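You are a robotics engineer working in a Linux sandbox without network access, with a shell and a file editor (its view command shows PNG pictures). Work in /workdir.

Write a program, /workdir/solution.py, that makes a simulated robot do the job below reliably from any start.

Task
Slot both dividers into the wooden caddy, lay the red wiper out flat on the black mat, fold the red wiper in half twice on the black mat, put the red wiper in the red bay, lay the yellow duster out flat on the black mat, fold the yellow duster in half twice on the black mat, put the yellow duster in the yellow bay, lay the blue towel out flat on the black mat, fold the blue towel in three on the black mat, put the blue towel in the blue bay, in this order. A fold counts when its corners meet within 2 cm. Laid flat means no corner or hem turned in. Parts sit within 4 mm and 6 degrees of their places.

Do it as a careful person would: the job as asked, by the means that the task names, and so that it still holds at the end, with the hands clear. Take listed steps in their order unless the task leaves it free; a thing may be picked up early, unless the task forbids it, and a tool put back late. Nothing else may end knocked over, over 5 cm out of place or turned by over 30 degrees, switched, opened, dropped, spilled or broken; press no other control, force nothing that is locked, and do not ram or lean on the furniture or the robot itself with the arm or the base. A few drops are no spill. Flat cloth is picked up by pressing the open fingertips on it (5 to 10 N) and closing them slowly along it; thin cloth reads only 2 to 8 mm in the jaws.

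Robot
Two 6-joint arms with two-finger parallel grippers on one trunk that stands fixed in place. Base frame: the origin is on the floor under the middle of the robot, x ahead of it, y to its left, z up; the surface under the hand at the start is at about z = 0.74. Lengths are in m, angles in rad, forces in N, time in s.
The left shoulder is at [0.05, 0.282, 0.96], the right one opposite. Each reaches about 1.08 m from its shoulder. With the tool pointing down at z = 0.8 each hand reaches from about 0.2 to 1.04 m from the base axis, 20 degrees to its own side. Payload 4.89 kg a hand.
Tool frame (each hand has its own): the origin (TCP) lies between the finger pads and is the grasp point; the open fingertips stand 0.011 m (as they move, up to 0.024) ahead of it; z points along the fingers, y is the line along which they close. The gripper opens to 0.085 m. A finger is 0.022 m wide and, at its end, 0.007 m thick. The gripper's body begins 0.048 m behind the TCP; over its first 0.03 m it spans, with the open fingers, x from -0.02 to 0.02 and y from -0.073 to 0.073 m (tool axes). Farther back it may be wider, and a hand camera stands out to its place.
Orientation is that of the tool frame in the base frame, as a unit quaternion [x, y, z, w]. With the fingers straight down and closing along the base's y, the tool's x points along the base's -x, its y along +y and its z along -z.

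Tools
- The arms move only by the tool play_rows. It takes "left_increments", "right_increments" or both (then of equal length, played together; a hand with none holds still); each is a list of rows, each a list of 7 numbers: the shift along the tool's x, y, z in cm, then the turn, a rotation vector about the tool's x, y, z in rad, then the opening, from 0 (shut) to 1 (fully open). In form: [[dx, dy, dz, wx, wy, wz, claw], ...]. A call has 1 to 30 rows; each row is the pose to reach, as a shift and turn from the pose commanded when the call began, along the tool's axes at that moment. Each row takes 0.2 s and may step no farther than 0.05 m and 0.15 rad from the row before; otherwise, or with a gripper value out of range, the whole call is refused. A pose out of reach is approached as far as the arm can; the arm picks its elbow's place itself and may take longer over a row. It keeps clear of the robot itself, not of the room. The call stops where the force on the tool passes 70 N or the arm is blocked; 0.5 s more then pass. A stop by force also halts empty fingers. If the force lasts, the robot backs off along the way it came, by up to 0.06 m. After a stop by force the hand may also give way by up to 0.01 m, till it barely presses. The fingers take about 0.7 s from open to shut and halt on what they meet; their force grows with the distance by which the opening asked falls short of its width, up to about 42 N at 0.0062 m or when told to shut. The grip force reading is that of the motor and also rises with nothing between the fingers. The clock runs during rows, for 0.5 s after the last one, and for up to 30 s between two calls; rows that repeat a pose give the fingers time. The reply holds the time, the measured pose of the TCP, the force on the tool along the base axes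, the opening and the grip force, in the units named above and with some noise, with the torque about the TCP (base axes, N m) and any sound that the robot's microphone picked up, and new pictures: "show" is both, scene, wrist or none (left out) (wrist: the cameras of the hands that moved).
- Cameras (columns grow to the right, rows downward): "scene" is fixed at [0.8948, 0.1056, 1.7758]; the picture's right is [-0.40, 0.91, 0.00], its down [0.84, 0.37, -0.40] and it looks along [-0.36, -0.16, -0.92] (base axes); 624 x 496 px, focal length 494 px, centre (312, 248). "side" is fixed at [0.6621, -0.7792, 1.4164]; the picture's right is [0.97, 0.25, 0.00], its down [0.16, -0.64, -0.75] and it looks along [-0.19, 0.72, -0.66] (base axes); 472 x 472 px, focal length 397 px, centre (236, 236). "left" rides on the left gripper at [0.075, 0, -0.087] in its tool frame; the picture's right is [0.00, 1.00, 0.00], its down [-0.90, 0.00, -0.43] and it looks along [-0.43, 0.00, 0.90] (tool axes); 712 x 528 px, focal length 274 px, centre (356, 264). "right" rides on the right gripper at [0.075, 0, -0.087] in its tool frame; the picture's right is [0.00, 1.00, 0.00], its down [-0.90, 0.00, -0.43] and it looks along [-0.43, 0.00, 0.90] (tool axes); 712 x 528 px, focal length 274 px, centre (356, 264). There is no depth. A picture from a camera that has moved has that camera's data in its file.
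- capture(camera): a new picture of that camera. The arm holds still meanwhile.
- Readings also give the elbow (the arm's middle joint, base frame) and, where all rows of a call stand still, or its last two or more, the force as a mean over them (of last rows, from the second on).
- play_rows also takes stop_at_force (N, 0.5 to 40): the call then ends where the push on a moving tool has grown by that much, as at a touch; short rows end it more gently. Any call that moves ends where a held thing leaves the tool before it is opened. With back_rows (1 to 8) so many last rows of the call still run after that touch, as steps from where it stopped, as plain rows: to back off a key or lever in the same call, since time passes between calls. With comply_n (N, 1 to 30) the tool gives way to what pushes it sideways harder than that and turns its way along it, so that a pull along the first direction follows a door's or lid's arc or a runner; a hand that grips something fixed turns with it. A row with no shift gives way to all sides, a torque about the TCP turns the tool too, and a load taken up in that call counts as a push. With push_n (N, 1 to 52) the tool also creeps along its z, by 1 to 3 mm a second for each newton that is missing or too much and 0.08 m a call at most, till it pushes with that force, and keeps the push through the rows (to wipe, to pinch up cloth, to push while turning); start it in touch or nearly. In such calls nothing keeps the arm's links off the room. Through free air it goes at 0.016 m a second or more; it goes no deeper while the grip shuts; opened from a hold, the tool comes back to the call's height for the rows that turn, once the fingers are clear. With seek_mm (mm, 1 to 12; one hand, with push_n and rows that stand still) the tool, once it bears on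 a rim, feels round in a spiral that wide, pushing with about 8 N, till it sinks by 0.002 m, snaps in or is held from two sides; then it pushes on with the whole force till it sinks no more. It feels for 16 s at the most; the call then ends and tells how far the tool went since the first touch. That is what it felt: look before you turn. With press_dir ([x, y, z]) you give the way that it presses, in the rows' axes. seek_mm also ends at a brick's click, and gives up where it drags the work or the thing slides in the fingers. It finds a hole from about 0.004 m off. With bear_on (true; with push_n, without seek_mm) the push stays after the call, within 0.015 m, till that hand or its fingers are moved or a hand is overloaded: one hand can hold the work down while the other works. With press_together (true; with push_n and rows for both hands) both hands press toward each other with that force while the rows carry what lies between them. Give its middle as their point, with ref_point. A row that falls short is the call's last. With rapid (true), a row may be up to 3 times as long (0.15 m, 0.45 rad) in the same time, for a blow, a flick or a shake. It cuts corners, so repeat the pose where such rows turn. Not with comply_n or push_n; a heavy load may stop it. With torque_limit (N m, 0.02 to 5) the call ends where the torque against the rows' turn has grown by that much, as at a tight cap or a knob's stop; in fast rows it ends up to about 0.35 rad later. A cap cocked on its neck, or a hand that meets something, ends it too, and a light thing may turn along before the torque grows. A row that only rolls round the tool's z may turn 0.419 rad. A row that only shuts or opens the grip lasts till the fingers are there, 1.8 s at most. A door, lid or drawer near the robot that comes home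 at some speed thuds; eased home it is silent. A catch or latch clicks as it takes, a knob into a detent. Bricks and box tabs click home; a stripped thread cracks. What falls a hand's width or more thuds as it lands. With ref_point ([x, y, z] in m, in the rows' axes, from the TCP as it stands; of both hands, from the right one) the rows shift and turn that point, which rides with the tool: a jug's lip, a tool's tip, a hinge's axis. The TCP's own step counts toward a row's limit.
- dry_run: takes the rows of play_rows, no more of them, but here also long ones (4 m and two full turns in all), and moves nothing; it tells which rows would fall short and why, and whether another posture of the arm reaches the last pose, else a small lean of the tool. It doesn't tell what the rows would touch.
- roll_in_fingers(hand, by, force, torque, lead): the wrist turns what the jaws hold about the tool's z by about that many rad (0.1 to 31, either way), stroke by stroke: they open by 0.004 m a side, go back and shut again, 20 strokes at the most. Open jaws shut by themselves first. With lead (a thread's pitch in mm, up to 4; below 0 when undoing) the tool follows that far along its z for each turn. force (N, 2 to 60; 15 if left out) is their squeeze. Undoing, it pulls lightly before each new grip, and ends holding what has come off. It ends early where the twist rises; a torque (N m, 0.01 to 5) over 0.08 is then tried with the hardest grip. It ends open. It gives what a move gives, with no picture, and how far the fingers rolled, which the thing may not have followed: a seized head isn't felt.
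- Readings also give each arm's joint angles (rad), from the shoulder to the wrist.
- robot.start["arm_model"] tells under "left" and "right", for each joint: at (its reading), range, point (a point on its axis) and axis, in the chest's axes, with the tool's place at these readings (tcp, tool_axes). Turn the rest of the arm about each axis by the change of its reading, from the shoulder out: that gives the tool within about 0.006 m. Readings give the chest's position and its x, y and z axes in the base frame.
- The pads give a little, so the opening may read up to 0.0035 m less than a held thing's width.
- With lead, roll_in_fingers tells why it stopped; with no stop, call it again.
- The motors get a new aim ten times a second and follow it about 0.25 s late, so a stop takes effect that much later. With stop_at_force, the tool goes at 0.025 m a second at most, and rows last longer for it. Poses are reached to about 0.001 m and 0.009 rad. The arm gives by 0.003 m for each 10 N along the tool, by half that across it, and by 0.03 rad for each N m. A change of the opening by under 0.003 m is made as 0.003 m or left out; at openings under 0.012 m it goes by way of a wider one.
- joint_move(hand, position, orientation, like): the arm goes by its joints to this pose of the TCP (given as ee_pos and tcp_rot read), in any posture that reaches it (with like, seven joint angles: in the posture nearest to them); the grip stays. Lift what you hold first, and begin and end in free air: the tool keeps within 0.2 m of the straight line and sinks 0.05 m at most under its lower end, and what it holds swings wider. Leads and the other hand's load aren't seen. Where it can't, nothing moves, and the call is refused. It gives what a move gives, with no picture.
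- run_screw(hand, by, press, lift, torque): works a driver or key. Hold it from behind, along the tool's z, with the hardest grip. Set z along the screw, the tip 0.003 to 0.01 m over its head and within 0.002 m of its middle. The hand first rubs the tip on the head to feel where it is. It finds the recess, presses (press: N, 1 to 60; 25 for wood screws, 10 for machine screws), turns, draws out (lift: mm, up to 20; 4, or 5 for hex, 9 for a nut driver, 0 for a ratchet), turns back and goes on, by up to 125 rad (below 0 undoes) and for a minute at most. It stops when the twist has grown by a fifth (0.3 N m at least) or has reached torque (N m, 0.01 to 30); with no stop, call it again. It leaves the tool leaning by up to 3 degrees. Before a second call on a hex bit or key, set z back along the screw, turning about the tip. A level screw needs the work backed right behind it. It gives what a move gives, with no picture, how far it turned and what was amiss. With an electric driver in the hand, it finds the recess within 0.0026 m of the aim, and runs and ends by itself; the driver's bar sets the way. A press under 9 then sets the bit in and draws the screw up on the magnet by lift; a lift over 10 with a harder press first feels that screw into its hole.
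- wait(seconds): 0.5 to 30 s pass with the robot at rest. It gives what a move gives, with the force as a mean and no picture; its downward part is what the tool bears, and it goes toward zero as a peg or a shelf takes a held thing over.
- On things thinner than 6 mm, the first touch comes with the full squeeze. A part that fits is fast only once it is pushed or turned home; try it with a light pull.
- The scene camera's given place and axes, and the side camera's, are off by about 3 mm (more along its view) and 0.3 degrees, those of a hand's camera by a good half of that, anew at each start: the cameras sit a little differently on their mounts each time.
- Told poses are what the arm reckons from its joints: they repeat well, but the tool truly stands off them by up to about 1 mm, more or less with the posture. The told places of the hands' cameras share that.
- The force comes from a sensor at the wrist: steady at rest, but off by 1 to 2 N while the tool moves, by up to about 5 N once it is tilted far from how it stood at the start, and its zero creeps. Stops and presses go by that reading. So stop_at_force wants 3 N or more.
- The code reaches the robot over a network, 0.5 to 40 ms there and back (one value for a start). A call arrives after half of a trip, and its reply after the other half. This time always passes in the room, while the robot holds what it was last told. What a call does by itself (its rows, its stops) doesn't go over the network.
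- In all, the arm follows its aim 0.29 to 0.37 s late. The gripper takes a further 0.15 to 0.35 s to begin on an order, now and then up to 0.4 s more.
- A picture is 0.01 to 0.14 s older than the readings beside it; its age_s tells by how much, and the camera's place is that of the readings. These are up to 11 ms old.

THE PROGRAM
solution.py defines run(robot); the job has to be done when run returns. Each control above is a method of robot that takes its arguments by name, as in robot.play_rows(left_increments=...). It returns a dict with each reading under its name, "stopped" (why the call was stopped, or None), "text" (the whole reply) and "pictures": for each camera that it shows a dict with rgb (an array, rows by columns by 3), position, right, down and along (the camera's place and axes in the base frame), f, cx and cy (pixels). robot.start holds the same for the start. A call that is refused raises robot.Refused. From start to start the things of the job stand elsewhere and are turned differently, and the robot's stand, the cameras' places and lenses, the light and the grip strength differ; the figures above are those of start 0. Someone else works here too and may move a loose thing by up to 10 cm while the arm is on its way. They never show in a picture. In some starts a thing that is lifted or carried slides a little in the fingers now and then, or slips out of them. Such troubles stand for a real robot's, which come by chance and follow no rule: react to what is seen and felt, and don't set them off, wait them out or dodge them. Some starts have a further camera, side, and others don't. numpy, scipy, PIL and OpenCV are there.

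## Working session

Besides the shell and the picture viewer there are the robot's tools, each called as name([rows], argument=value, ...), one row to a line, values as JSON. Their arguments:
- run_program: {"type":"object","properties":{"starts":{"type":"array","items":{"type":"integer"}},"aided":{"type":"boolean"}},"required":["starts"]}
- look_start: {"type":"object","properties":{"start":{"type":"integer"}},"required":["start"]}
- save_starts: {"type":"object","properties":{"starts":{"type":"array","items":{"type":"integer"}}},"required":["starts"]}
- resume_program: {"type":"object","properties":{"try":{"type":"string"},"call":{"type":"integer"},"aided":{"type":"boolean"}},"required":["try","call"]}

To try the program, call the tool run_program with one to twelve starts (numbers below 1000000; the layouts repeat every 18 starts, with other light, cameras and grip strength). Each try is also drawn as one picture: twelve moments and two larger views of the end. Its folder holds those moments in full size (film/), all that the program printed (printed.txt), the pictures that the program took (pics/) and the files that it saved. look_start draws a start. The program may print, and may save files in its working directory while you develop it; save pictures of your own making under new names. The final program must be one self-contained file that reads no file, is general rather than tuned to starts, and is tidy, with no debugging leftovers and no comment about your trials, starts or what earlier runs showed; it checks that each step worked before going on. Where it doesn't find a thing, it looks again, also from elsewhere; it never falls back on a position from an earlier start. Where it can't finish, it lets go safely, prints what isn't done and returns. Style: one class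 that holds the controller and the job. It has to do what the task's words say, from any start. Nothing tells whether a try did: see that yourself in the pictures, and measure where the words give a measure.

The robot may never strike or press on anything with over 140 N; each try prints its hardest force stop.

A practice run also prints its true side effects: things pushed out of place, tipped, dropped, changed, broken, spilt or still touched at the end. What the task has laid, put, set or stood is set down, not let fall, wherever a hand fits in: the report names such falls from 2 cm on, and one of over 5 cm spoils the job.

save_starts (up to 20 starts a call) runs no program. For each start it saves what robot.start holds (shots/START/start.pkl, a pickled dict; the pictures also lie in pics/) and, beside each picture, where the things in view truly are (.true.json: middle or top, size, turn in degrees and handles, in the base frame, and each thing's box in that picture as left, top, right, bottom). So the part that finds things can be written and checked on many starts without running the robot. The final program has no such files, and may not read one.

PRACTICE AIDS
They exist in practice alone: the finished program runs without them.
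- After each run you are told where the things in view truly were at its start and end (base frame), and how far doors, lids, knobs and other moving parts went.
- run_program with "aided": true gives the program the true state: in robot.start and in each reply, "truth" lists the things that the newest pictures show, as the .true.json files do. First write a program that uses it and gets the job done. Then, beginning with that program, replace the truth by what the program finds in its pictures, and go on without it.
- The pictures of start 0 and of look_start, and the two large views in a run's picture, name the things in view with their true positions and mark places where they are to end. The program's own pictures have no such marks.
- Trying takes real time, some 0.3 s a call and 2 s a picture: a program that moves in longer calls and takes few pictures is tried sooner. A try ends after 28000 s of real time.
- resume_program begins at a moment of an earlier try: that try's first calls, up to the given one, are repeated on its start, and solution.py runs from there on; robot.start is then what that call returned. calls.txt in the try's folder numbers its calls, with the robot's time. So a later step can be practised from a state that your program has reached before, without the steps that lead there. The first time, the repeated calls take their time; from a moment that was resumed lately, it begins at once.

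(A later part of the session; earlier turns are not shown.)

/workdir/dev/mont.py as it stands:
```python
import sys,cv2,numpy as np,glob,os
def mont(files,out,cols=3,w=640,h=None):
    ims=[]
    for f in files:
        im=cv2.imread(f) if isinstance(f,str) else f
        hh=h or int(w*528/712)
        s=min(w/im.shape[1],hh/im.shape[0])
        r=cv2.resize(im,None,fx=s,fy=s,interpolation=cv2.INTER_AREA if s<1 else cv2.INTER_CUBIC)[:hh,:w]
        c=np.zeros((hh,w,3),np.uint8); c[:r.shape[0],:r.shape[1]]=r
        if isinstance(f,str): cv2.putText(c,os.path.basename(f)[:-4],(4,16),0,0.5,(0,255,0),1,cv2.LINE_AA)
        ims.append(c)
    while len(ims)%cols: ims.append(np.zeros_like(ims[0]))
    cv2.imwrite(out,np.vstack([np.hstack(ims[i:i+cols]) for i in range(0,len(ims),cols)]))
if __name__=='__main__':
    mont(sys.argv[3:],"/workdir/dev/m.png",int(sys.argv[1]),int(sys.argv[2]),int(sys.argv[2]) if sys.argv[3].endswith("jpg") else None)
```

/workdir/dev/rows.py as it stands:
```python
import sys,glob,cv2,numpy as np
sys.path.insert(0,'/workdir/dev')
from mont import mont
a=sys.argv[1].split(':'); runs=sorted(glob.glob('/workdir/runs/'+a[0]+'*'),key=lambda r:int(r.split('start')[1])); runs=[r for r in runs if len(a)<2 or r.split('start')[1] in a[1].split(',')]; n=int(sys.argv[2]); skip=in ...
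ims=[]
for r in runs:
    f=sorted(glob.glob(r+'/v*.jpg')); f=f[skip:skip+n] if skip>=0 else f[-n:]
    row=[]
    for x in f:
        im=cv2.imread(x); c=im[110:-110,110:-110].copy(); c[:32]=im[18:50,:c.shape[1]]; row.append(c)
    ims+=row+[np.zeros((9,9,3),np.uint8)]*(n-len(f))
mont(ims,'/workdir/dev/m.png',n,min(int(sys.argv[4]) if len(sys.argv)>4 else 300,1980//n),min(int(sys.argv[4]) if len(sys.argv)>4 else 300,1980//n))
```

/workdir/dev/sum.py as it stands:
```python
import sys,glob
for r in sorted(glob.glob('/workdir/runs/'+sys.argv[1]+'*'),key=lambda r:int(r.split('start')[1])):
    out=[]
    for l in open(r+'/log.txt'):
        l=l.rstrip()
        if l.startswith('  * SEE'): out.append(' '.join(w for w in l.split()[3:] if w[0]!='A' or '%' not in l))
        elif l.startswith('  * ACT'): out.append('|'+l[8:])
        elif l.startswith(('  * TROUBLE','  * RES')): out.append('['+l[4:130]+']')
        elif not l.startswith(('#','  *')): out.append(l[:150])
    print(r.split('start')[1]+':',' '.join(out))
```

run_program(starts=[0,1,2,3,4,5,6,7,8,9,10,11], aided=true)

```text
start 0: the program ran to its end; ended at 238 s after 166 calls; force stops 0; side effects: none; picture: runs/024_start0/film.png
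truly, at the start (base frame, m): long divider middle [0.747, -0.226, 0.772], turned -93.0 degrees; short divider middle [0.707, -0.224, 0.772], turned -93.0 degrees; red wiper middle [0.679, 0.157, 0.757], its own corners [[0.66, 0.254, 0.741], [0.626, 0.16, 0.741], [0.69, 0.133, 0.756], [0.663, 0.202, 0.76]], 22% lying open; black mat top [0.412, 0.125, 0.744], turned -90.0 degrees; red bay top [0.372, -0.155, 0.746], turned -90.0 degrees; yellow duster middle [0.84, 0.041, 0.757], its own corners [[0.856, 0.148, 0.744], [0.843, 0.069, 0.741], [0.777, -0.064, 0.741], [0.908, 0.047, 0.741]], 27% lying open; yellow bay top [0.562, -0.155, 0.746], turned -90.0 degrees; blue towel middle [0.606, 0.414, 0.757], its own corners [[0.647, 0.501, 0.741], [0.653, 0.398, 0.741], [0.601, 0.326, 0.741], [0.5, 0.364, 0.741]], 27% lying open; blue bay top [0.467, -0.31, 0.746], turned -90.0 degrees; wooden caddy middle [0.467, -0.225, 0.762], turned -90.0 degrees; divider rest middle [0.727, -0.225, 0.752], turned -93.0 degrees; red scrap tray middle [0.627, 0.565, 0.756], turned -90.0 degrees
truly, at the end (base frame, m): long divider middle [0.747, -0.226, 0.772], turned -93.0 degrees; short divider middle [0.707, -0.224, 0.772], turned -93.0 degrees; red wiper middle [0.334, 0.12, 0.749], its own corners [[0.291, 0.261, 0.772], [0.317, 0.032, 0.747], [0.458, 0.008, 0.748], [0.338, 0.08, 0.755]], 46% lying open; black mat top [0.412, 0.125, 0.744], turned -90.0 degrees; red bay top [0.372, -0.155, 0.746], turned -90.0 degrees; yellow duster middle [0.84, 0.041, 0.757], its own corners [[0.856, 0.148, 0.744], [0.843, 0.069, 0.741], [0.777, -0.064, 0.741], [0.908, 0.047, 0.741]], 27% lying open; yellow bay top [0.562, -0.155, 0.746], turned -90.0 degrees; blue towel middle [0.606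, 0.414, 0.757], its own corners [[0.647, 0.501, 0.741], [0.653, 0.398, 0.741], [0.601, 0.326, 0.741], [0.5, 0.364, 0.741]], 27% lying open; blue bay top [0.467, -0.31, 0.746], turned -90.0 degrees; wooden caddy middle [0.467, -0.225, 0.762], turned -90.0 degrees; divider rest middle [0.727, -0.225, 0.752], turned -93.0 degrees; short stitching lock middle [0.622, -0.54, 0.748], turned -96.0 degrees

start 1: the program ran to its end; ended at 169 s after 98 calls; force stops 0; side effects: none; picture: runs/024_start1/film.png
truly, at the start (base frame, m): long divider middle [0.806, -0.235, 0.772], turned -95.0 degrees; short divider middle [0.766, -0.232, 0.772], turned -95.0 degrees; red wiper middle [0.73, -0.007, 0.757], its own corners [[0.682, 0.086, 0.741], [0.691, -0.011, 0.741], [0.792, -0.046, 0.741], [0.757, 0.059, 0.741]], 25% lying open; black mat top [0.462, 0.025, 0.744], turned -90.0 degrees; red bay top [0.422, -0.255, 0.746], turned -90.0 degrees; yellow duster middle [0.959, 0.036, 0.754], its own corners [[0.949, 0.148, 0.745], [0.959, 0.052, 0.741], [0.945, -0.09, 0.741], [1.03, 0.049, 0.741]], 26% lying open; yellow bay top [0.612, -0.255, 0.746], turned -90.0 degrees; blue towel middle [0.72, 0.284, 0.754], its own corners [[0.732, 0.382, 0.741], [0.773, 0.289, 0.741], [0.73, 0.195, 0.741], [0.595, 0.231, 0.741]], 33% lying open; blue bay top [0.517, -0.41, 0.746], turned -90.0 degrees; wooden caddy middle [0.517, -0.325, 0.762], turned -90.0 degrees; divider rest middle [0.786, -0.234, 0.752], turned -95.0 degrees
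truly, at the end (base frame, m): long divider middle [0.806, -0.235, 0.772], turned -94.0 degrees; short divider middle [0.766, -0.232, 0.772], turned -95.0 degrees; red wiper middle [0.729, -0.007, 0.756], its own corners [[0.682, 0.086, 0.741], [0.691, -0.011, 0.741], [0.792, -0.046, 0.741], [0.757, 0.059, 0.741]], 25% lying open; black mat top [0.462, 0.025, 0.744], turned -90.0 degrees; red bay top [0.422, -0.255, 0.746], turned -90.0 degrees; yellow duster middle [0.476, 0.029, 0.747], its own corners [[0.363, -0.097, 0.745], [0.365, 0.148, 0.745], [0.524, 0.157, 0.745], [0.544, -0.095, 0.745]], 76% lying open; yellow bay top [0.612, -0.255, 0.746], turned -90.0 degrees; blue towel middle [0.72, 0.284, 0.754], its own corners [[0.732, 0.382, 0.741], [0.773, 0.289, 0.741], [0.73, 0.195, 0.741], [0.595, 0.231, 0.741]], 33% lying open; blue bay top [0.517, -0.41, 0.746], turned -90.0 degrees; wooden caddy middle [0.517, -0.325, 0.762], turned -90.0 degrees; divider rest middle [0.786, -0.234, 0.752], turned -95.0 degrees; short stitching lock middle [0.672, -0.64, 0.748], turned -96.0 degrees

start 2: the program ran to its end; ended at 172 s after 86 calls; force stops 0; side effects: none; picture: runs/024_start2/film.png
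truly, at the start (base frame, m): long divider middle [0.865, -0.258, 0.772], turned -88.0 degrees; short divider middle [0.825, -0.259, 0.772], turned -88.0 degrees; red wiper middle [0.769, 0.092, 0.758], its own corners [[0.74, 0.187, 0.756], [0.711, 0.093, 0.741], [0.817, 0.056, 0.741], [0.773, 0.172, 0.741]], 27% lying open; black mat top [0.512, 0.075, 0.744], turned -90.0 degrees; red bay top [0.472, -0.205, 0.746], turned -90.0 degrees; yellow duster middle [0.967, 0.114, 0.754], its own corners [[0.963, 0.228, 0.741], [0.952, 0.137, 0.74], [0.959, -0.035, 0.741], [0.984, 0.149, 0.75]], 25% lying open; yellow bay top [0.662, -0.205, 0.746], turned -90.0 degrees; blue towel middle [0.684, 0.349, 0.756], its own corners [[0.716, 0.425, 0.741], [0.714, 0.32, 0.741], [0.681, 0.248, 0.741], [0.562, 0.387, 0.742]], 35% lying open; blue bay top [0.567, -0.36, 0.746], turned -90.0 degrees; wooden caddy middle [0.567, -0.275, 0.762], turned -90.0 degrees; red scrap tray middle [0.727, 0.515, 0.756], turned -90.0 degrees; divider rest middle [0.845, -0.259, 0.752], turned -88.0 degrees; blue impeller middle [0.677, 0.64, 0.758], turned -78.0 degrees
truly, at the end (base frame, m): long divider middle [0.865, -0.258, 0.772], turned -88.0 degrees; short divider middle [0.825, -0.259, 0.772], turned -88.0 degrees; red wiper middle [0.768, 0.092, 0.757], its own corners [[0.729, 0.186, 0.755], [0.711, 0.093, 0.741], [0.817, 0.056, 0.741], [0.773, 0.173, 0.741]], 27% lying open; black mat top [0.512, 0.075, 0.744], turned -90.0 degrees; red bay top [0.472, -0.205, 0.746], turned -90.0 degrees; yellow duster middle [0.967, 0.114, 0.754], its own corners [[0.963, 0.228, 0.741], [0.952, 0.137, 0.74], [0.959, -0.035, 0.741], [0.984, 0.149, 0.75]], 25% lying open; yellow bay top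 [0.662, -0.205, 0.746], turned -90.0 degrees; blue towel middle [0.541, 0.095, 0.748], its own corners [[0.455, 0.257, 0.743], [0.575, 0.187, 0.745], [0.647, -0.059, 0.745], [0.447, -0.004, 0.752]], 78% lying open; blue bay top [0.567, -0.36, 0.746], turned -90.0 degrees; wooden caddy middle [0.567, -0.275, 0.762], turned -90.0 degrees; divider rest middle [0.845, -0.259, 0.752], turned -88.0 degrees; short stitching lock middle [0.722, -0.59, 0.748], turned -96.0 degrees

start 3: the program ran to its end; ended at 169 s after 119 calls; force stops 0; side effects: none; picture: runs/024_start3/film.png
truly, at the start (base frame, m): long divider middle [0.759, -0.328, 0.772], turned -72.0 degrees; short divider middle [0.721, -0.34, 0.772], turned -72.0 degrees; red wiper middle [0.678, 0.01, 0.754], its own corners [[0.61, 0.095, 0.741], [0.616, 0.013, 0.741], [0.701, -0.025, 0.741], [0.677, 0.074, 0.745]], 30% lying open; black mat top [0.412, 0.025, 0.744], turned -90.0 degrees; red bay top [0.372, -0.255, 0.746], turned -90.0 degrees; yellow duster middle [0.821, 0.035, 0.753], its own corners [[0.815, 0.149, 0.743], [0.803, 0.058, 0.74], [0.768, -0.093, 0.741], [0.904, 0.06, 0.741]], 32% lying open; yellow bay top [0.562, -0.255, 0.746], turned -90.0 degrees; blue towel middle [0.629, 0.283, 0.758], its own corners [[0.653, 0.384, 0.741], [0.683, 0.272, 0.741], [0.654, 0.191, 0.741], [0.504, 0.235, 0.741]], 33% lying open; blue bay top [0.467, -0.41, 0.746], turned -90.0 degrees; wooden caddy middle [0.467, -0.325, 0.762], turned -90.0 degrees; divider rest middle [0.74, -0.334, 0.752], turned -72.0 degrees; red scrap tray middle [0.627, 0.465, 0.756], turned -90.0 degrees
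truly, at the end (base frame, m): long divider middle [0.759, -0.328, 0.772], turned -72.0 degrees; short divider middle [0.721, -0.34, 0.772], turned -72.0 degrees; red wiper middle [0.424, 0.031, 0.746], its own corners [[0.559, 0.155, 0.745], [0.306, 0.159, 0.752], [0.293, -0.088, 0.746], [0.541, -0.099, 0.745]], 96% lying open; black mat top [0.412, 0.025, 0.744], turned -90.0 degrees; red bay top [0.372, -0.255, 0.746], turned -90.0 degrees; yellow duster middle [0.821, 0.035, 0.753], its own corners [[0.815, 0.149, 0.743], [0.803, 0.058, 0.74], [0.768, -0.093, 0.741], [0.904, 0.06, 0.741]], 32% lying open; yellow bay top [0.562, -0.255, 0.746], turned -90.0 degrees; blue towel middle [0.629, 0.283, 0.758], its own corners [[0.653, 0.384, 0.741], [0.683, 0.272, 0.741], [0.654, 0.191, 0.741], [0.504, 0.235, 0.741]], 33% lying open; blue bay top [0.467, -0.41, 0.746], turned -90.0 degrees; wooden caddy middle [0.467, -0.325, 0.762], turned -90.0 degrees; divider rest middle [0.74, -0.334, 0.752], turned -72.0 degrees; short stitching lock middle [0.622, -0.64, 0.748], turned -96.0 degrees

start 4: the program ran to its end; ended at 169 s after 119 calls; force stops 0; side effects: none; picture: runs/024_start4/film.png
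truly, at the start (base frame, m): long divider middle [0.807, -0.296, 0.772], turned -84.0 degrees; short divider middle [0.767, -0.3, 0.772], turned -84.0 degrees; red wiper middle [0.713, 0.046, 0.756], its own corners [[0.658, 0.137, 0.741], [0.666, 0.048, 0.741], [0.756, 0.022, 0.741], [0.737, 0.111, 0.743]], 22% lying open; black mat top [0.462, 0.025, 0.744], turned -90.0 degrees; red bay top [0.422, -0.255, 0.746], turned -90.0 degrees; yellow duster middle [0.926, 0.032, 0.754], its own corners [[0.902, 0.147, 0.741], [0.901, 0.059, 0.741], [0.915, -0.089, 0.741], [1.004, 0.055, 0.741]], 30% lying open; yellow bay top [0.612, -0.255, 0.746], turned -90.0 degrees; blue towel middle [0.677, 0.297, 0.757], its own corners [[0.746, 0.383, 0.741], [0.731, 0.27, 0.741], [0.674, 0.212, 0.741], [0.557, 0.255, 0.741]], 30% lying open; blue bay top [0.517, -0.41, 0.746], turned -90.0 degrees; divider rest middle [0.787, -0.298, 0.752], turned -84.0 degrees; wooden caddy middle [0.517, -0.325, 0.762], turned -90.0 degrees; short stitching lock middle [0.672, -0.64, 0.748], turned -96.0 degrees; long stitching lock middle [0.802, -0.64, 0.748], turned -87.0 degrees; long stitching lock middle [0.672, -0.69, 0.748], turned -90.0 degrees; medium stitching lock middle [0.802, -0.69, 0.748], turned -93.0 degrees
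truly, at the end (base frame, m): long divider middle [0.807, -0.296, 0.772], turned -84.0 degrees; short divider middle [0.767, -0.3, 0.772], turned -84.0 degrees; red wiper middle [0.711, 0.046, 0.755], its own corners [[0.657, 0.137, 0.742], [0.666, 0.048, 0.741], [0.756, 0.022, 0.741], [0.738, 0.11, 0.743]], 23% lying open; black mat top [0.462, 0.025, 0.744], turned -90.0 degrees; red bay top [0.422, -0.255, 0.746], turned -90.0 degrees; yellow duster middle [0.476, 0.008, 0.746], its own corners [[0.363, -0.048, 0.748], [0.348, 0.119, 0.745], [0.602, 0.131, 0.745], [0.598, -0.043, 0.752]], 81% lying open; yellow bay top [0.612, -0.255, 0.746], turned -90.0 degrees; blue towel middle [0.677, 0.297, 0.757], its own corners [[0.746, 0.383, 0.741], [0.731, 0.27, 0.741], [0.674, 0.212, 0.741], [0.557, 0.255, 0.741]], 30% lying open; blue bay top [0.517, -0.41, 0.746], turned -90.0 degrees; wooden caddy middle [0.517, -0.325, 0.762], turned -90.0 degrees; divider rest middle [0.787, -0.298, 0.752], turned -84.0 degrees; short stitching lock middle [0.672, -0.64, 0.748], turned -96.0 degrees

start 5: the program ran to its end; ended at 175 s after 86 calls; force stops 0; side effects: none; picture: runs/024_start5/film.png
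truly, at the start (base frame, m): long divider middle [0.761, -0.22, 0.772], turned -88.0 degrees; short divider middle [0.721, -0.221, 0.772], turned -88.0 degrees; red wiper middle [0.653, 0.142, 0.754], its own corners [[0.596, 0.221, 0.741], [0.612, 0.161, 0.741], [0.692, 0.138, 0.763], [0.605, 0.202, 0.748]], 25% lying open; black mat top [0.412, 0.125, 0.744], turned -90.0 degrees; red bay top [0.372, -0.155, 0.746], turned -90.0 degrees; yellow duster middle [0.87, 0.131, 0.754], its own corners [[0.867, 0.245, 0.743], [0.844, 0.157, 0.74], [0.877, -0.004, 0.741], [0.867, 0.17, 0.76]], 21% lying open; yellow bay top [0.562, -0.155, 0.746], turned -90.0 degrees; blue towel middle [0.619, 0.416, 0.759], its own corners [[0.63, 0.484, 0.744], [0.669, 0.4, 0.741], [0.603, 0.33, 0.741], [0.506, 0.376, 0.741]], 27% lying open; blue bay top [0.467, -0.31, 0.746], turned -90.0 degrees; divider rest middle [0.741, -0.221, 0.752], turned -88.0 degrees; wooden caddy middle [0.467, -0.225, 0.762], turned -90.0 degrees; red scrap tray middle [0.627, 0.565, 0.756], turned -90.0 degrees
truly, at the end (base frame, m): long divider middle [0.761, -0.22, 0.772], turned -88.0 degrees; short divider middle [0.721, -0.221, 0.772], turned -88.0 degrees; red wiper middle [0.651, 0.141, 0.753], its own corners [[0.595, 0.222, 0.741], [0.612, 0.162, 0.741], [0.692, 0.138, 0.765], [0.591, 0.194, 0.741]], 26% lying open; black mat top [0.412, 0.125, 0.744], turned -90.0 degrees; red bay top [0.372, -0.155, 0.746], turned -90.0 degrees; yellow duster middle [0.87, 0.131, 0.754], its own corners [[0.867, 0.245, 0.743], [0.844, 0.157, 0.74], [0.877, -0.004, 0.741], [0.867, 0.17, 0.76]], 21% lying open; yellow bay top [0.562, -0.155, 0.746], turned -90.0 degrees; blue towel middle [0.463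, 0.136, 0.748], its own corners [[0.394, 0.263, 0.747], [0.395, 0.275, 0.747], [0.403, -0.001, 0.752], [0.44, -0.001, 0.755]], 50% lying open; blue bay top [0.467, -0.31, 0.746], turned -90.0 degrees; wooden caddy middle [0.467, -0.225, 0.762], turned -90.0 degrees; divider rest middle [0.741, -0.221, 0.752], turned -88.0 degrees; short stitching lock middle [0.622, -0.54, 0.748], turned -96.0 degrees

start 6: the program ran to its end; ended at 159 s after 119 calls; force stops 0; side effects: none; picture: runs/024_start6/film.png
truly, at the start (base frame, m): long divider middle [0.863, -0.186, 0.772], turned -86.0 degrees; short divider middle [0.823, -0.188, 0.772], turned -86.0 degrees; red wiper middle [0.763, 0.116, 0.756], its own corners [[0.716, 0.207, 0.741], [0.713, 0.115, 0.741], [0.804, 0.081, 0.741], [0.779, 0.192, 0.741]], 25% lying open; black mat top [0.512, 0.075, 0.744], turned -90.0 degrees; red bay top [0.472, -0.205, 0.746], turned -90.0 degrees; yellow duster middle [0.978, 0.13, 0.754], its own corners [[0.94, 0.242, 0.741], [0.98, 0.147, 0.74], [0.982, 0.005, 0.741], [1.061, 0.168, 0.741]], 35% lying open; yellow bay top [0.662, -0.205, 0.746], turned -90.0 degrees; blue towel middle [0.725, 0.375, 0.756], its own corners [[0.764, 0.456, 0.741], [0.782, 0.364, 0.742], [0.708, 0.29, 0.741], [0.629, 0.365, 0.741]], 28% lying open; blue bay top [0.567, -0.36, 0.746], turned -90.0 degrees; wooden caddy middle [0.567, -0.275, 0.762], turned -90.0 degrees; red scrap tray middle [0.727, 0.515, 0.756], turned -90.0 degrees; divider rest middle [0.843, -0.187, 0.752], turned -86.0 degrees; short stitching lock middle [0.722, -0.59, 0.748], turned -96.0 degrees; long stitching lock middle [0.722, -0.64, 0.748], turned -90.0 degrees; long stitching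 lock middle [0.852, -0.59, 0.748], turned -87.0 degrees; blue impeller middle [0.677, 0.64, 0.758], turned -78.0 degrees
truly, at the end (base frame, m): long divider middle [0.863, -0.186, 0.772], turned -86.0 degrees; short divider middle [0.823, -0.188, 0.772], turned -86.0 degrees; red wiper middle [0.53, 0.097, 0.748], its own corners [[0.417, -0.023, 0.747], [0.666, -0.007, 0.745], [0.633, 0.247, 0.745], [0.394, 0.187, 0.745]], 91% lying open; black mat top [0.512, 0.075, 0.744], turned -90.0 degrees; red bay top [0.472, -0.205, 0.746], turned -90.0 degrees; yellow duster middle [0.978, 0.13, 0.754], its own corners [[0.94, 0.242, 0.741], [0.98, 0.147, 0.74], [0.982, 0.005, 0.741], [1.061, 0.168, 0.741]], 35% lying open; yellow bay top [0.662, -0.205, 0.746], turned -90.0 degrees; blue towel middle [0.725, 0.375, 0.756], its own corners [[0.764, 0.456, 0.741], [0.782, 0.364, 0.742], [0.708, 0.29, 0.741], [0.629, 0.365, 0.741]], 28% lying open; blue bay top [0.567, -0.36, 0.746], turned -90.0 degrees; wooden caddy middle [0.567, -0.275, 0.762], turned -90.0 degrees; divider rest middle [0.843, -0.187, 0.752], turned -86.0 degrees; short stitching lock middle [0.722, -0.59, 0.748], turned -96.0 degrees

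start 7: the program ran to its end; ended at 171 s after 92 calls; force stops 0; side effects: none; picture: runs/024_start7/film.png
truly, at the start (base frame, m): long divider middle [0.693, -0.311, 0.772], turned -100.0 degrees; short divider middle [0.654, -0.304, 0.772], turned -100.0 degrees; red wiper middle [0.625, -0.038, 0.756], its own corners [[0.586, 0.06, 0.76], [0.564, -0.022, 0.741], [0.666, -0.074, 0.741], [0.629, 0.037, 0.743]], 24% lying open; black mat top [0.362, -0.025, 0.744], turned -90.0 degrees; red bay top [0.322, -0.305, 0.746], turned -90.0 degrees; yellow duster middle [0.802, -0.02, 0.753], its own corners [[0.811, 0.097, 0.741], [0.782, 0.007, 0.74], [0.746, -0.125, 0.741], [0.829, 0.009, 0.778]], 23% lying open; yellow bay top [0.512, -0.305, 0.746], turned -90.0 degrees; blue towel middle [0.586, 0.245, 0.757], its own corners [[0.622, 0.317, 0.741], [0.583, 0.241, 0.741], [0.557, 0.151, 0.741], [0.473, 0.203, 0.741]], 27% lying open; blue bay top [0.417, -0.46, 0.746], turned -90.0 degrees; divider rest middle [0.673, -0.307, 0.752], turned -100.0 degrees; wooden caddy middle [0.417, -0.375, 0.762], turned -90.0 degrees
truly, at the end (base frame, m): long divider middle [0.693, -0.311, 0.772], turned -100.0 degrees; short divider middle [0.654, -0.304, 0.772], turned -100.0 degrees; red wiper middle [0.623, -0.037, 0.755], its own corners [[0.563, 0.052, 0.741], [0.564, -0.017, 0.741], [0.666, -0.074, 0.741], [0.628, 0.038, 0.743]], 26% lying open; black mat top [0.362, -0.025, 0.744], turned -90.0 degrees; red bay top [0.322, -0.305, 0.746], turned -90.0 degrees; yellow duster middle [0.362, 0.02, 0.747], its own corners [[0.452, 0.081, 0.745], [0.515, -0.045, 0.745], [0.278, -0.13, 0.745], [0.255, 0.042, 0.749]], 76% lying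 open; yellow bay top [0.512, -0.305, 0.746], turned -90.0 degrees; blue towel middle [0.586, 0.245, 0.757], its own corners [[0.622, 0.317, 0.741], [0.583, 0.241, 0.741], [0.557, 0.151, 0.741], [0.473, 0.203, 0.741]], 27% lying open; blue bay top [0.417, -0.46, 0.746], turned -90.0 degrees; wooden caddy middle [0.417, -0.375, 0.762], turned -90.0 degrees; divider rest middle [0.673, -0.307, 0.752], turned -100.0 degrees; short stitching lock middle [0.572, -0.69, 0.748], turned -96.0 degrees

start 8: the program ran to its end; ended at 192 s after 114 calls; force stops 0; side effects: none; picture: runs/024_start8/film.png
truly, at the start (base frame, m): long divider middle [0.869, -0.218, 0.772], turned -72.0 degrees; short divider middle [0.831, -0.231, 0.772], turned -72.0 degrees; red wiper middle [0.775, 0.136, 0.758], its own corners [[0.716, 0.223, 0.758], [0.71, 0.139, 0.742], [0.831, 0.101, 0.741], [0.793, 0.208, 0.741]], 24% lying open; black mat top [0.512, 0.125, 0.744], turned -90.0 degrees; red bay top [0.472, -0.155, 0.746], turned -90.0 degrees; yellow duster middle [0.973, 0.147, 0.753], its own corners [[0.956, 0.261, 0.741], [0.949, 0.17, 0.74], [0.94, 0.021, 0.741], [0.976, 0.175, 0.763]], 23% lying open; yellow bay top [0.662, -0.155, 0.746], turned -90.0 degrees; blue towel middle [0.685, 0.417, 0.757], its own corners [[0.704, 0.509, 0.741], [0.726, 0.397, 0.741], [0.666, 0.329, 0.741], [0.572, 0.373, 0.741]], 26% lying open; blue bay top [0.567, -0.31, 0.746], turned -90.0 degrees; long stitching lock middle [0.722, -0.59, 0.748], turned -90.0 degrees; short stitching lock middle [0.722, -0.54, 0.748], turned -96.0 degrees; medium stitching lock middle [0.722, -0.64, 0.748], turned -84.0 degrees; red scrap tray middle [0.727, 0.565, 0.756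], turned -90.0 degrees
truly, at the end (base frame, m): long divider middle [0.869, -0.218, 0.772], turned -72.0 degrees; short divider middle [0.831, -0.231, 0.772], turned -72.0 degrees; red wiper middle [0.771, 0.136, 0.755], its own corners [[0.687, 0.206, 0.743], [0.714, 0.135, 0.741], [0.832, 0.1, 0.741], [0.798, 0.208, 0.741]], 26% lying open; black mat top [0.512, 0.125, 0.744], turned -90.0 degrees; red bay top [0.472, -0.155, 0.746], turned -90.0 degrees; yellow duster middle [0.973, 0.147, 0.753], its own corners [[0.956, 0.261, 0.741], [0.949, 0.17, 0.74], [0.94, 0.021, 0.741], [0.976, 0.175, 0.763]], 23% lying open; yellow bay top [0.662, -0.155, 0.746], turned -90.0 degrees; blue towel middle [0.52, 0.139, 0.747], its own corners [[0.407, 0.262, 0.772], [0.653, 0.258, 0.746], [0.623, -0.013, 0.747], [0.439, 0.032, 0.746]], 86% lying open; blue bay top [0.567, -0.31, 0.746], turned -90.0 degrees; wooden caddy middle [0.567, -0.225, 0.762], turned -90.0 degrees; divider rest middle [0.85, -0.224, 0.752], turned -72.0 degrees; short stitching lock middle [0.722, -0.54, 0.748], turned -96.0 degrees

start 9: the program ran to its end; ended at 170 s after 110 calls; force stops 0; side effects: none; picture: runs/024_start9/film.png
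truly, at the start (base frame, m): long divider middle [0.884, -0.261, 0.772], turned -75.0 degrees; short divider middle [0.845, -0.272, 0.772], turned -75.0 degrees; red wiper middle [0.755, 0.108, 0.756], its own corners [[0.705, 0.199, 0.759], [0.694, 0.117, 0.741], [0.8, 0.088, 0.741], [0.738, 0.187, 0.745]], 21% lying open; black mat top [0.512, 0.075, 0.744], turned -90.0 degrees; red bay top [0.472, -0.205, 0.746], turned -90.0 degrees; yellow duster middle [0.954, 0.109, 0.756], its own corners [[0.992, 0.213, 0.743], [0.954, 0.131, 0.74], [0.879, 0.003, 0.741], [0.961, 0.138, 0.777]], 23% lying open; yellow bay top [0.662, -0.205, 0.746], turned -90.0 degrees; blue towel middle [0.748, 0.371, 0.756], its own corners [[0.781, 0.459, 0.741], [0.807, 0.351, 0.742], [0.753, 0.256, 0.744], [0.641, 0.367, 0.741]], 29% lying open; blue bay top [0.567, -0.36, 0.746], turned -90.0 degrees; wooden caddy middle [0.567, -0.275, 0.762], turned -90.0 degrees; red scrap tray middle [0.727, 0.515, 0.756], turned -90.0 degrees; divider rest middle [0.864, -0.267, 0.752], turned -75.0 degrees
truly, at the end (base frame, m): long divider middle [0.884, -0.261, 0.772], turned -75.0 degrees; short divider middle [0.845, -0.272, 0.772], turned -75.0 degrees; red wiper middle [0.52, 0.078, 0.747], its own corners [[0.641, 0.203, 0.745], [0.636, -0.026, 0.745], [0.406, -0.051, 0.745], [0.398, 0.183, 0.76]], 87% lying open; black mat top [0.512, 0.075, 0.744], turned -90.0 degrees; red bay top [0.472, -0.205, 0.746], turned -90.0 degrees; yellow duster middle [0.954, 0.109, 0.756], its own corners [[0.992, 0.213, 0.743], [0.954, 0.131, 0.74], [0.879, 0.003, 0.741], [0.961, 0.138, 0.777]], 23% lying open; yellow bay top [0.662, -0.205, 0.746], turned -90.0 degrees; blue towel middle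 [0.748, 0.371, 0.756], its own corners [[0.781, 0.459, 0.741], [0.807, 0.351, 0.742], [0.753, 0.256, 0.744], [0.641, 0.367, 0.741]], 29% lying open; blue bay top [0.567, -0.36, 0.746], turned -90.0 degrees; wooden caddy middle [0.567, -0.275, 0.762], turned -90.0 degrees; divider rest middle [0.864, -0.267, 0.752], turned -75.0 degrees; short stitching lock middle [0.722, -0.59, 0.748], turned -96.0 degrees

start 10: the program ran to its end; ended at 154 s after 79 calls; force stops 0; side effects: none; picture: runs/024_start10/film.png
truly, at the start (base frame, m): long divider middle [0.824, -0.187, 0.772], turned -87.0 degrees; short divider middle [0.784, -0.189, 0.772], turned -87.0 degrees; red wiper middle [0.691, 0.103, 0.755], its own corners [[0.633, 0.182, 0.741], [0.649, 0.122, 0.741], [0.756, 0.089, 0.741], [0.638, 0.173, 0.743]], 25% lying open; black mat top [0.462, 0.075, 0.744], turned -90.0 degrees; red bay top [0.422, -0.205, 0.746], turned -90.0 degrees; yellow duster middle [0.893, 0.055, 0.755], its own corners [[0.861, 0.163, 0.744], [0.881, 0.072, 0.74], [0.953, -0.043, 0.741], [0.931, 0.116, 0.741]], 30% lying open; yellow bay top [0.612, -0.205, 0.746], turned -90.0 degrees; blue towel middle [0.706, 0.364, 0.757], its own corners [[0.775, 0.449, 0.741], [0.777, 0.36, 0.741], [0.701, 0.284, 0.741], [0.582, 0.348, 0.741]], 29% lying open; blue bay top [0.517, -0.36, 0.746], turned -90.0 degrees; wooden caddy middle [0.517, -0.275, 0.762], turned -90.0 degrees; red scrap tray middle [0.677, 0.515, 0.756], turned -90.0 degrees; divider rest middle [0.804, -0.188, 0.752], turned -87.0 degrees; cracked impeller middle [0.737, 0.64, 0.758], turned -90.0 degrees; blue impeller middle [0.627, 0.64, 0.758], turned -78.0 degrees
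truly, at the end (base frame, m): long divider middle [0.824, -0.187, 0.772], turned -87.0 degrees; short divider middle [0.784, -0.189, 0.772], turned -87.0 degrees; red wiper middle [0.69, 0.102, 0.753], its own corners [[0.633, 0.182, 0.741], [0.65, 0.122, 0.741], [0.753, 0.089, 0.741], [0.629, 0.174, 0.744]], 26% lying open; black mat top [0.462, 0.075, 0.744], turned -90.0 degrees; red bay top [0.422, -0.205, 0.746], turned -90.0 degrees; yellow duster middle [0.463, 0.075, 0.747], its own corners [[0.581, 0.206, 0.745], [0.348, 0.171, 0.75], [0.349, -0.06, 0.748], [0.577, -0.04, 0.747]], 89% lying open; yellow bay top [0.612, -0.205, 0.746], turned -90.0 degrees; blue towel middle [0.706, 0.364, 0.757], its own corners [[0.775, 0.449, 0.741], [0.777, 0.36, 0.741], [0.701, 0.284, 0.741], [0.582, 0.348, 0.741]], 29% lying open; blue bay top [0.517, -0.36, 0.746], turned -90.0 degrees; wooden caddy middle [0.517, -0.275, 0.762], turned -90.0 degrees; divider rest middle [0.804, -0.188, 0.752], turned -87.0 degrees; short stitching lock middle [0.672, -0.59, 0.748], turned -96.0 degrees

start 11: the program ran to its end; ended at 272 s after 180 calls; force stops 0; side effects: none; picture: runs/024_start11/film.png
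truly, at the start (base frame, m): long divider middle [0.863, -0.236, 0.772], turned -90.0 degrees; short divider middle [0.823, -0.236, 0.772], turned -90.0 degrees; red wiper middle [0.771, 0.062, 0.756], its own corners [[0.714, 0.152, 0.755], [0.718, 0.065, 0.741], [0.816, 0.028, 0.741], [0.743, 0.114, 0.764]], 23% lying open; black mat top [0.512, 0.075, 0.744], turned -90.0 degrees; red bay top [0.472, -0.205, 0.746], turned -90.0 degrees; yellow duster middle [0.967, 0.075, 0.756], its own corners [[0.954, 0.179, 0.741], [0.952, 0.088, 0.741], [0.941, -0.056, 0.741], [1.036, 0.113, 0.741]], 29% lying open; yellow bay top [0.662, -0.205, 0.746], turned -90.0 degrees; blue towel middle [0.729, 0.341, 0.755], its own corners [[0.731, 0.412, 0.748], [0.772, 0.351, 0.742], [0.783, 0.266, 0.741], [0.625, 0.291, 0.741]], 27% lying open; blue bay top [0.567, -0.36, 0.746], turned -90.0 degrees; wooden caddy middle [0.567, -0.275, 0.762], turned -90.0 degrees; divider rest middle [0.843, -0.236, 0.752], turned -90.0 degrees; short stitching lock middle [0.722, -0.59, 0.748], turned -96.0 degrees; red scrap tray middle [0.727, 0.515, 0.756], turned -90.0 degrees
truly, at the end (base frame, m): long divider middle [0.863, -0.236, 0.772], turned -90.0 degrees; short divider middle [0.823, -0.236, 0.772], turned -90.0 degrees; red wiper middle [0.769, 0.062, 0.755], its own corners [[0.703, 0.145, 0.744], [0.718, 0.065, 0.741], [0.816, 0.028, 0.741], [0.743, 0.12, 0.754]], 24% lying open; black mat top [0.512, 0.075, 0.744], turned -90.0 degrees; red bay top [0.472, -0.205, 0.746], turned -90.0 degrees; yellow duster middle [0.967, 0.075, 0.756], its own corners [[0.954, 0.179, 0.741], [0.952, 0.088, 0.741], [0.941, -0.056, 0.741], [1.036, 0.113, 0.741]], 29% lying open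; yellow bay top [0.662, -0.205, 0.746], turned -90.0 degrees; blue towel middle [0.503, 0.107, 0.746], its own corners [[0.406, -0.028, 0.745], [0.368, 0.201, 0.745], [0.627, 0.245, 0.745], [0.648, -0.008, 0.745]], 91% lying open; blue bay top [0.567, -0.36, 0.746], turned -90.0 degrees; wooden caddy middle [0.567, -0.275, 0.762], turned -90.0 degrees; divider rest middle [0.843, -0.236, 0.752], turned -90.0 degrees; short stitching lock middle [0.722, -0.59, 0.748], turned -96.0 degrees
```

```bash
cd /workdir && python3 dev/sum.py 024 | sed -E 's/\[RES ([0-3]) \[([-0-9]+), ([-0-9]+), ([-0-9]+)\]\]/c\1(\2,\3,\4)/g; s/\[RES -\] ?//g' && sed -i 's/min(300,1980\/\/n)/min(int(sys.argv[4]) if len(sys.argv)>4 else 300,1980\/\/n)/g' dev/rows.py && python3 dev/rows.py 024 6 0 210
```

```text
0: [RES ('H', 0.028, 0.042)] 22% |S o4.4 |Lo187 c2(21,-15,0) n8.0 d180 F2 |Sh239 c3(43,43,-2) n3.2 d226 F2 |Lo227 c2(-7,3,-1) n2.0 d194 F1 |Sh227 c3(0,6,1) n2.8 d217 F2 |Lo217 c2(17,0,-1) n2.4 d206 F2 |Lo251 c0(1,1,-3) n1.6 d297 F2 |Sh215 c1(17,12,-19) n3.2 d182 F1 y-150 46% 
1: [RES ('H', 0.028, 0.042)] 26% |S o2.0 |Sh231 c1(6,24,1) n0.4 |Sh245 c1(30,21,14) n2.9 d226 F1 y-30 43% |S o2.0 |Sh221 c0(-15,-6,-2) n1.6 d184 F1 y-30 90% |P o9.2/2.0 d231 F2 76% 
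2: [RES ('H', 0.028, 0.042)] 35% |S o2.7 |Sh244 c2(-3,-5,2) n1.7 d214 F2 y-150 93% |P o9.5/9.2 d245 F2 75% |P o2.7/3.1 d252 F1 75% |P o9.5/3.1 d252 F2 79% |P o9.5/8.2 d262 F2 78% 
3: [RES ('H', 0.04, 0.04)] 30% |S o3.8 |Lo278 c2(6,6,-3) n1.8 d290 F2 |Sh212 c1(12,24,-18) n3.2 d196 F3 |Lo215 c2(-5,7,1) n2.1 d173 F2 |Sh210 c1(22,-26,-19) n0.0 |Sh225 c1(4,-13,-4) n1.8 d221 F2 y-90 96% [RES flat]
4: [RES ('H', 0.04, 0.04)] 30% |S o1.9 |Lo291 c1(-18,-8,-1) n1.6 d320 F2 |Sh197 c2(-8,-13,-5) n0.0 |Sh231 c0(19,-16,-12) n1.9 d246 F2 |Lo282 c0(12,1,-2) n1.6 d279 F2 |Sh214 c1(-5,7,1) n1.6 d177 F1 y-150 81% 
5: [RES ('H', 0.04, 0.04)] 27% |S o2.7 |Sh241 c2(5,0,-1) n1.7 d217 F3 y120 94% |P o2.3/2.7 d244 F2 70% |P o2.3/2.7 d254 F2 70% |P o3.2/4.4 d250 F3 54% |P o2.3/2.7 d254 F1 50% 
6: [RES ('V', 0.028, 0.04)] 25% |S o4.0 |Lo263 c2(12,4,-8) n0.0 |Lo271 c2(0,0,-4) n1.6 d248 F3 |Sh200 c1(-2,-3,-2) n1.9 d189 F2 |Lo243 c0(21,-6,-1) n1.6 d226 F2 |Sh209 c3(4,-24,-5) n1.9 d190 F2 y-89 91% 
7: [RES ('V', 0.028, 0.04)] 23% |S o2.0 |Sh212 c1(-5,-20,-17) n1.6 d200 F2 y-60 95% [RES flat] |P o2.0/2.0 d184 F2 67% |P o2.0/2.4 d172 F3 70% |S o2.0 |Sh207 c0(26,7,-14) n1.6 d183 F3 y-127 76% 
8: [RES ('V', 0.028, 0.04)] 26% |S o3.3 |Sh228 c2(34,26,-10) n7.3 d199 F2 |Sh221 c1(-6,-10,1) n1.5 d186 F3 y-120 91% |P o2.9/2.9 d185 F1 97% [RES flat] |P o2.9/2.0 d174 F2 96% |S o2.9 |Sh258 c3(3,-15,7) n2.4 d220 F3 y-30 86% 
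9: [RES ('H', 0.018, 0.036)] 21% |S o3.6 |Lo228 c0(-23,-3,0) n1.2 d205 F3 |Sh191 c3(-2,1,-7) n2.0 d163 F5 |Sh275 c2(5,-38,8) n0.0 |Sh284 c0(4,20,51) n2.4 d265 F3 y150 65% |P o2.4/2.4 d224 F2 87% 
10: [RES ('H', 0.018, 0.036)] 30% |S o2.4 |Sh232 c3(16,-19,12) n2.9 d226 F2 y-126 75% |S o1.9 |Sh230 c3(9,-11,-1) n1.6 d210 F2 y-60 77% |P o2.4/1.9 d233 F1 89% 
11: [RES ('H', 0.018, 0.036)] 27% |S o2.5 |Sh236 c2(-1,-29,-5) n0.0 |Sh244 c2(-22,6,7) n1.5 d207 F1 y-150 86% |P o2.5/2.8 d248 F2 91% |S o2.5 |Sh211 c1(45,-70,-19) n0.0 |Sh225 c1(15,49,0) n0.0 |Lo351 c2(3,-2,-2) n1.5 d348 F1 |Sh215 c1(-4,-19,3) n2.5 d180 F1 |Sh251 c0(9,19,2) n1.9 d218 F2 y-150 91% 
```

View /workdir/dev/m.png

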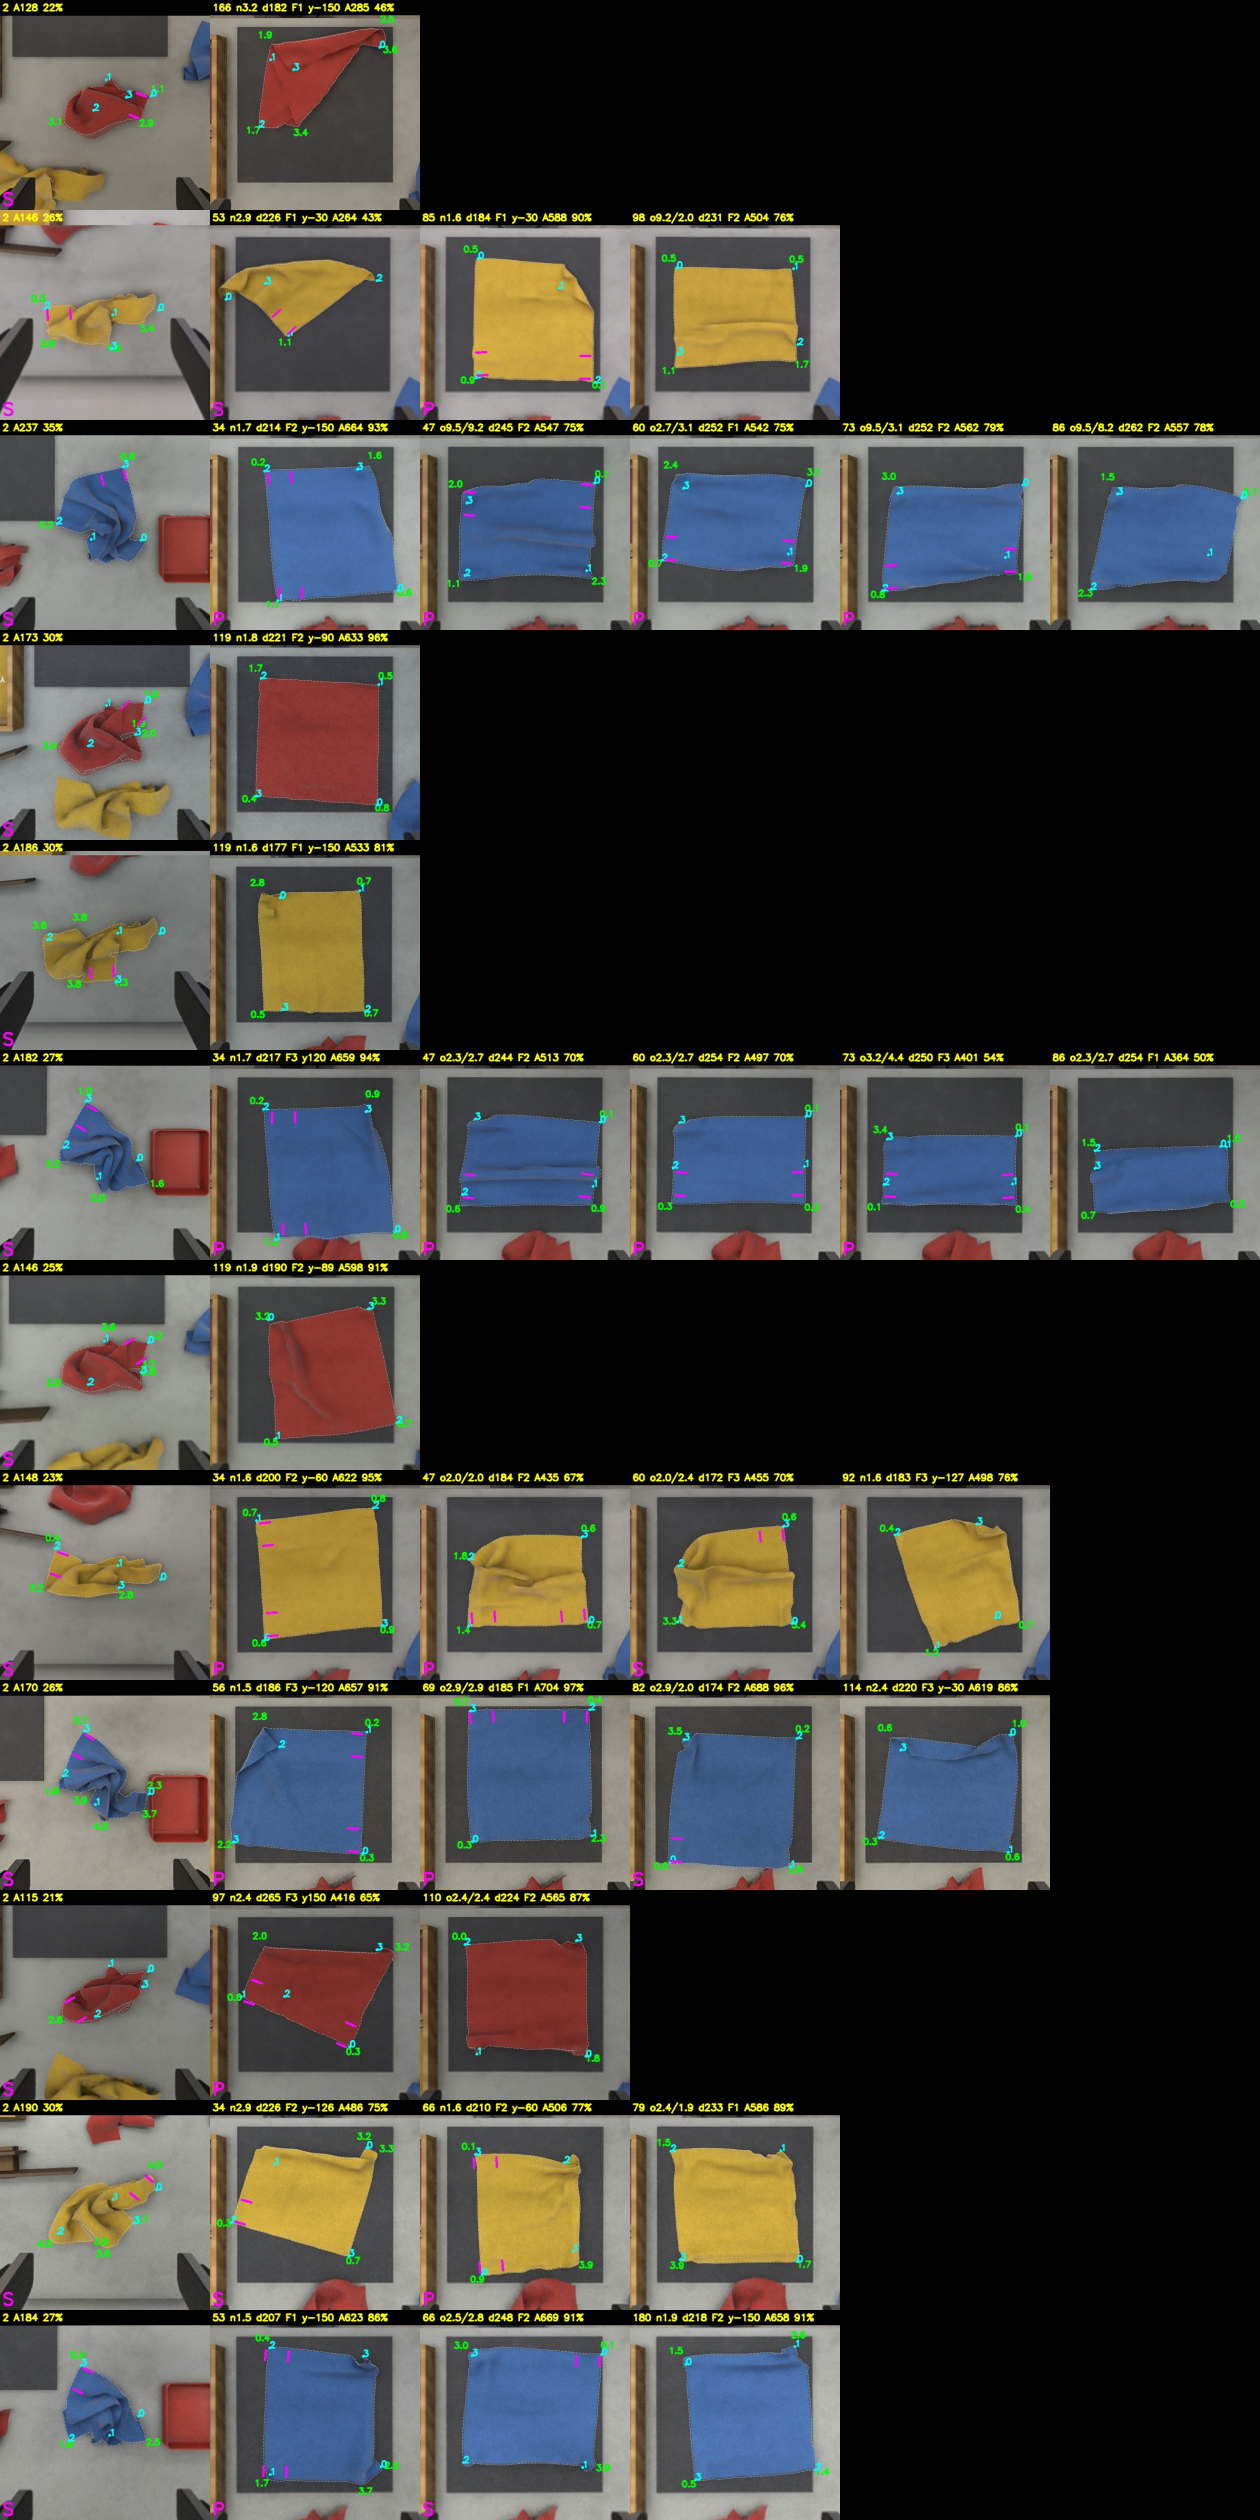

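```bash
cd /workdir; python3 - <<'EOF'
import cv2,numpy as np,glob
a=[cv2.imread(f'/workdir/runs/024_start{k}/v{n:03d}.jpg')[150:-150,150:-150] for k,n in[(8,69),(8,82),(7,34),(3,119)]]
a=np.hstack([cv2.resize(x,(480,480)) for x in a])
f=sorted(glob.glob('/workdir/runs/024_start6/h*.jpg'))[23:32]+sorted(glob.glob('/workdir/runs/024_start0/h*.jpg'))[8:13]
b=np.hstack([cv2.resize(cv2.imread(x),(137,200)) for x in f])
cv2.imwrite('/workdir/dev/m.png',np.vstack([a[:,:b.shape[1]],b]))
EOF
sed -n '/ACT P/,/SEE/p' runs/024_start8/log.txt | grep '^#' | head -13 | cut -c1-150
```

```text
#57 88.8  | L [0.4285,0.2144,0.7728] F[0.1,-0.1,1.3] o39.6 | R [0.6275,0.205,0.7729] F[0.3,-0.4,0.4] o40.5
#58 91.8 {'push_n': 6} | L [0.4482,0.2135,0.77] F[-0.2,-0.2,3.3] o2.9 | R [0.6082,0.2052,0.7697] F[-0.6,-0.8,8.3] o2.9
#59 92.7  | L [0.4472,0.2137,0.7871] F[-0.2,-0.1,0.5] o2.9 | R [0.6083,0.2045,0.7849] F[-0.3,-0.7,0.6] o2.9
#60 95.9  | L [0.3229,0.2044,1.0489] F[0.6,0.3,-0.5] o2.4 | R [0.3215,0.0447,1.0481] F[0.1,-0.1,0.4] o2.9
#61 97.8 {'stop_at_force': 3} | L [0.3227,0.2173,1.0486] F[0.2,-1.6,-0.4] o2.4 | R [0.3212,0.0319,1.0488] F[-0.5,1.2,1.2] o2.9 STOP stopped in row 7 (
#62 98.7  | L [0.3226,0.2153,1.0485] F[0.5,-0.3,-1.2] o2.4 | R [0.3216,0.0348,1.0484] F[-0.3,0.1,0.8] o2.9
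#63 101.3  | L [0.3223,0.22,1.0279] F[0.8,-0.1,0.9] o2.4 | R [0.3219,0.0397,1.0281] F[-0.2,0.0,0.8] o2.9
#64 104.5  | L [0.5978,0.2204,0.7758] F[-0.6,-0.2,0.3] o2.4 | R [0.5974,0.0394,0.776] F[-0.1,-0.6,1.0] o2.9
#65 105.9 {'push_n': 5} | L [0.5978,0.2202,0.7707] F[0.6,-0.1,2.5] o2.4 | R [0.5972,0.0396,0.7706] F[-0.9,0.4,1.8] o2.9
#66 107.7  | L [0.5967,0.245,0.7665] F[0.4,-1.6,0.4] o50.8 | R [0.5978,0.0144,0.7666] F[-0.3,0.5,0.3] o49.9
#67 108.8  | L [0.597,0.2451,0.8402] F[0.4,-0.6,-0.3] o50.8 | R [0.5977,0.0147,0.8401] F[-0.4,0.8,0.5] o49.5
#68 111.0  | L [0.5117,0.1251,1.0694] F[0.6,-0.8,0.0] o85.1 | R [0.5419,-0.2553,1.0139] F[0.1,-0.4,0.9] o85.1
#69 111.0 capture{'camera': 'left'}
```

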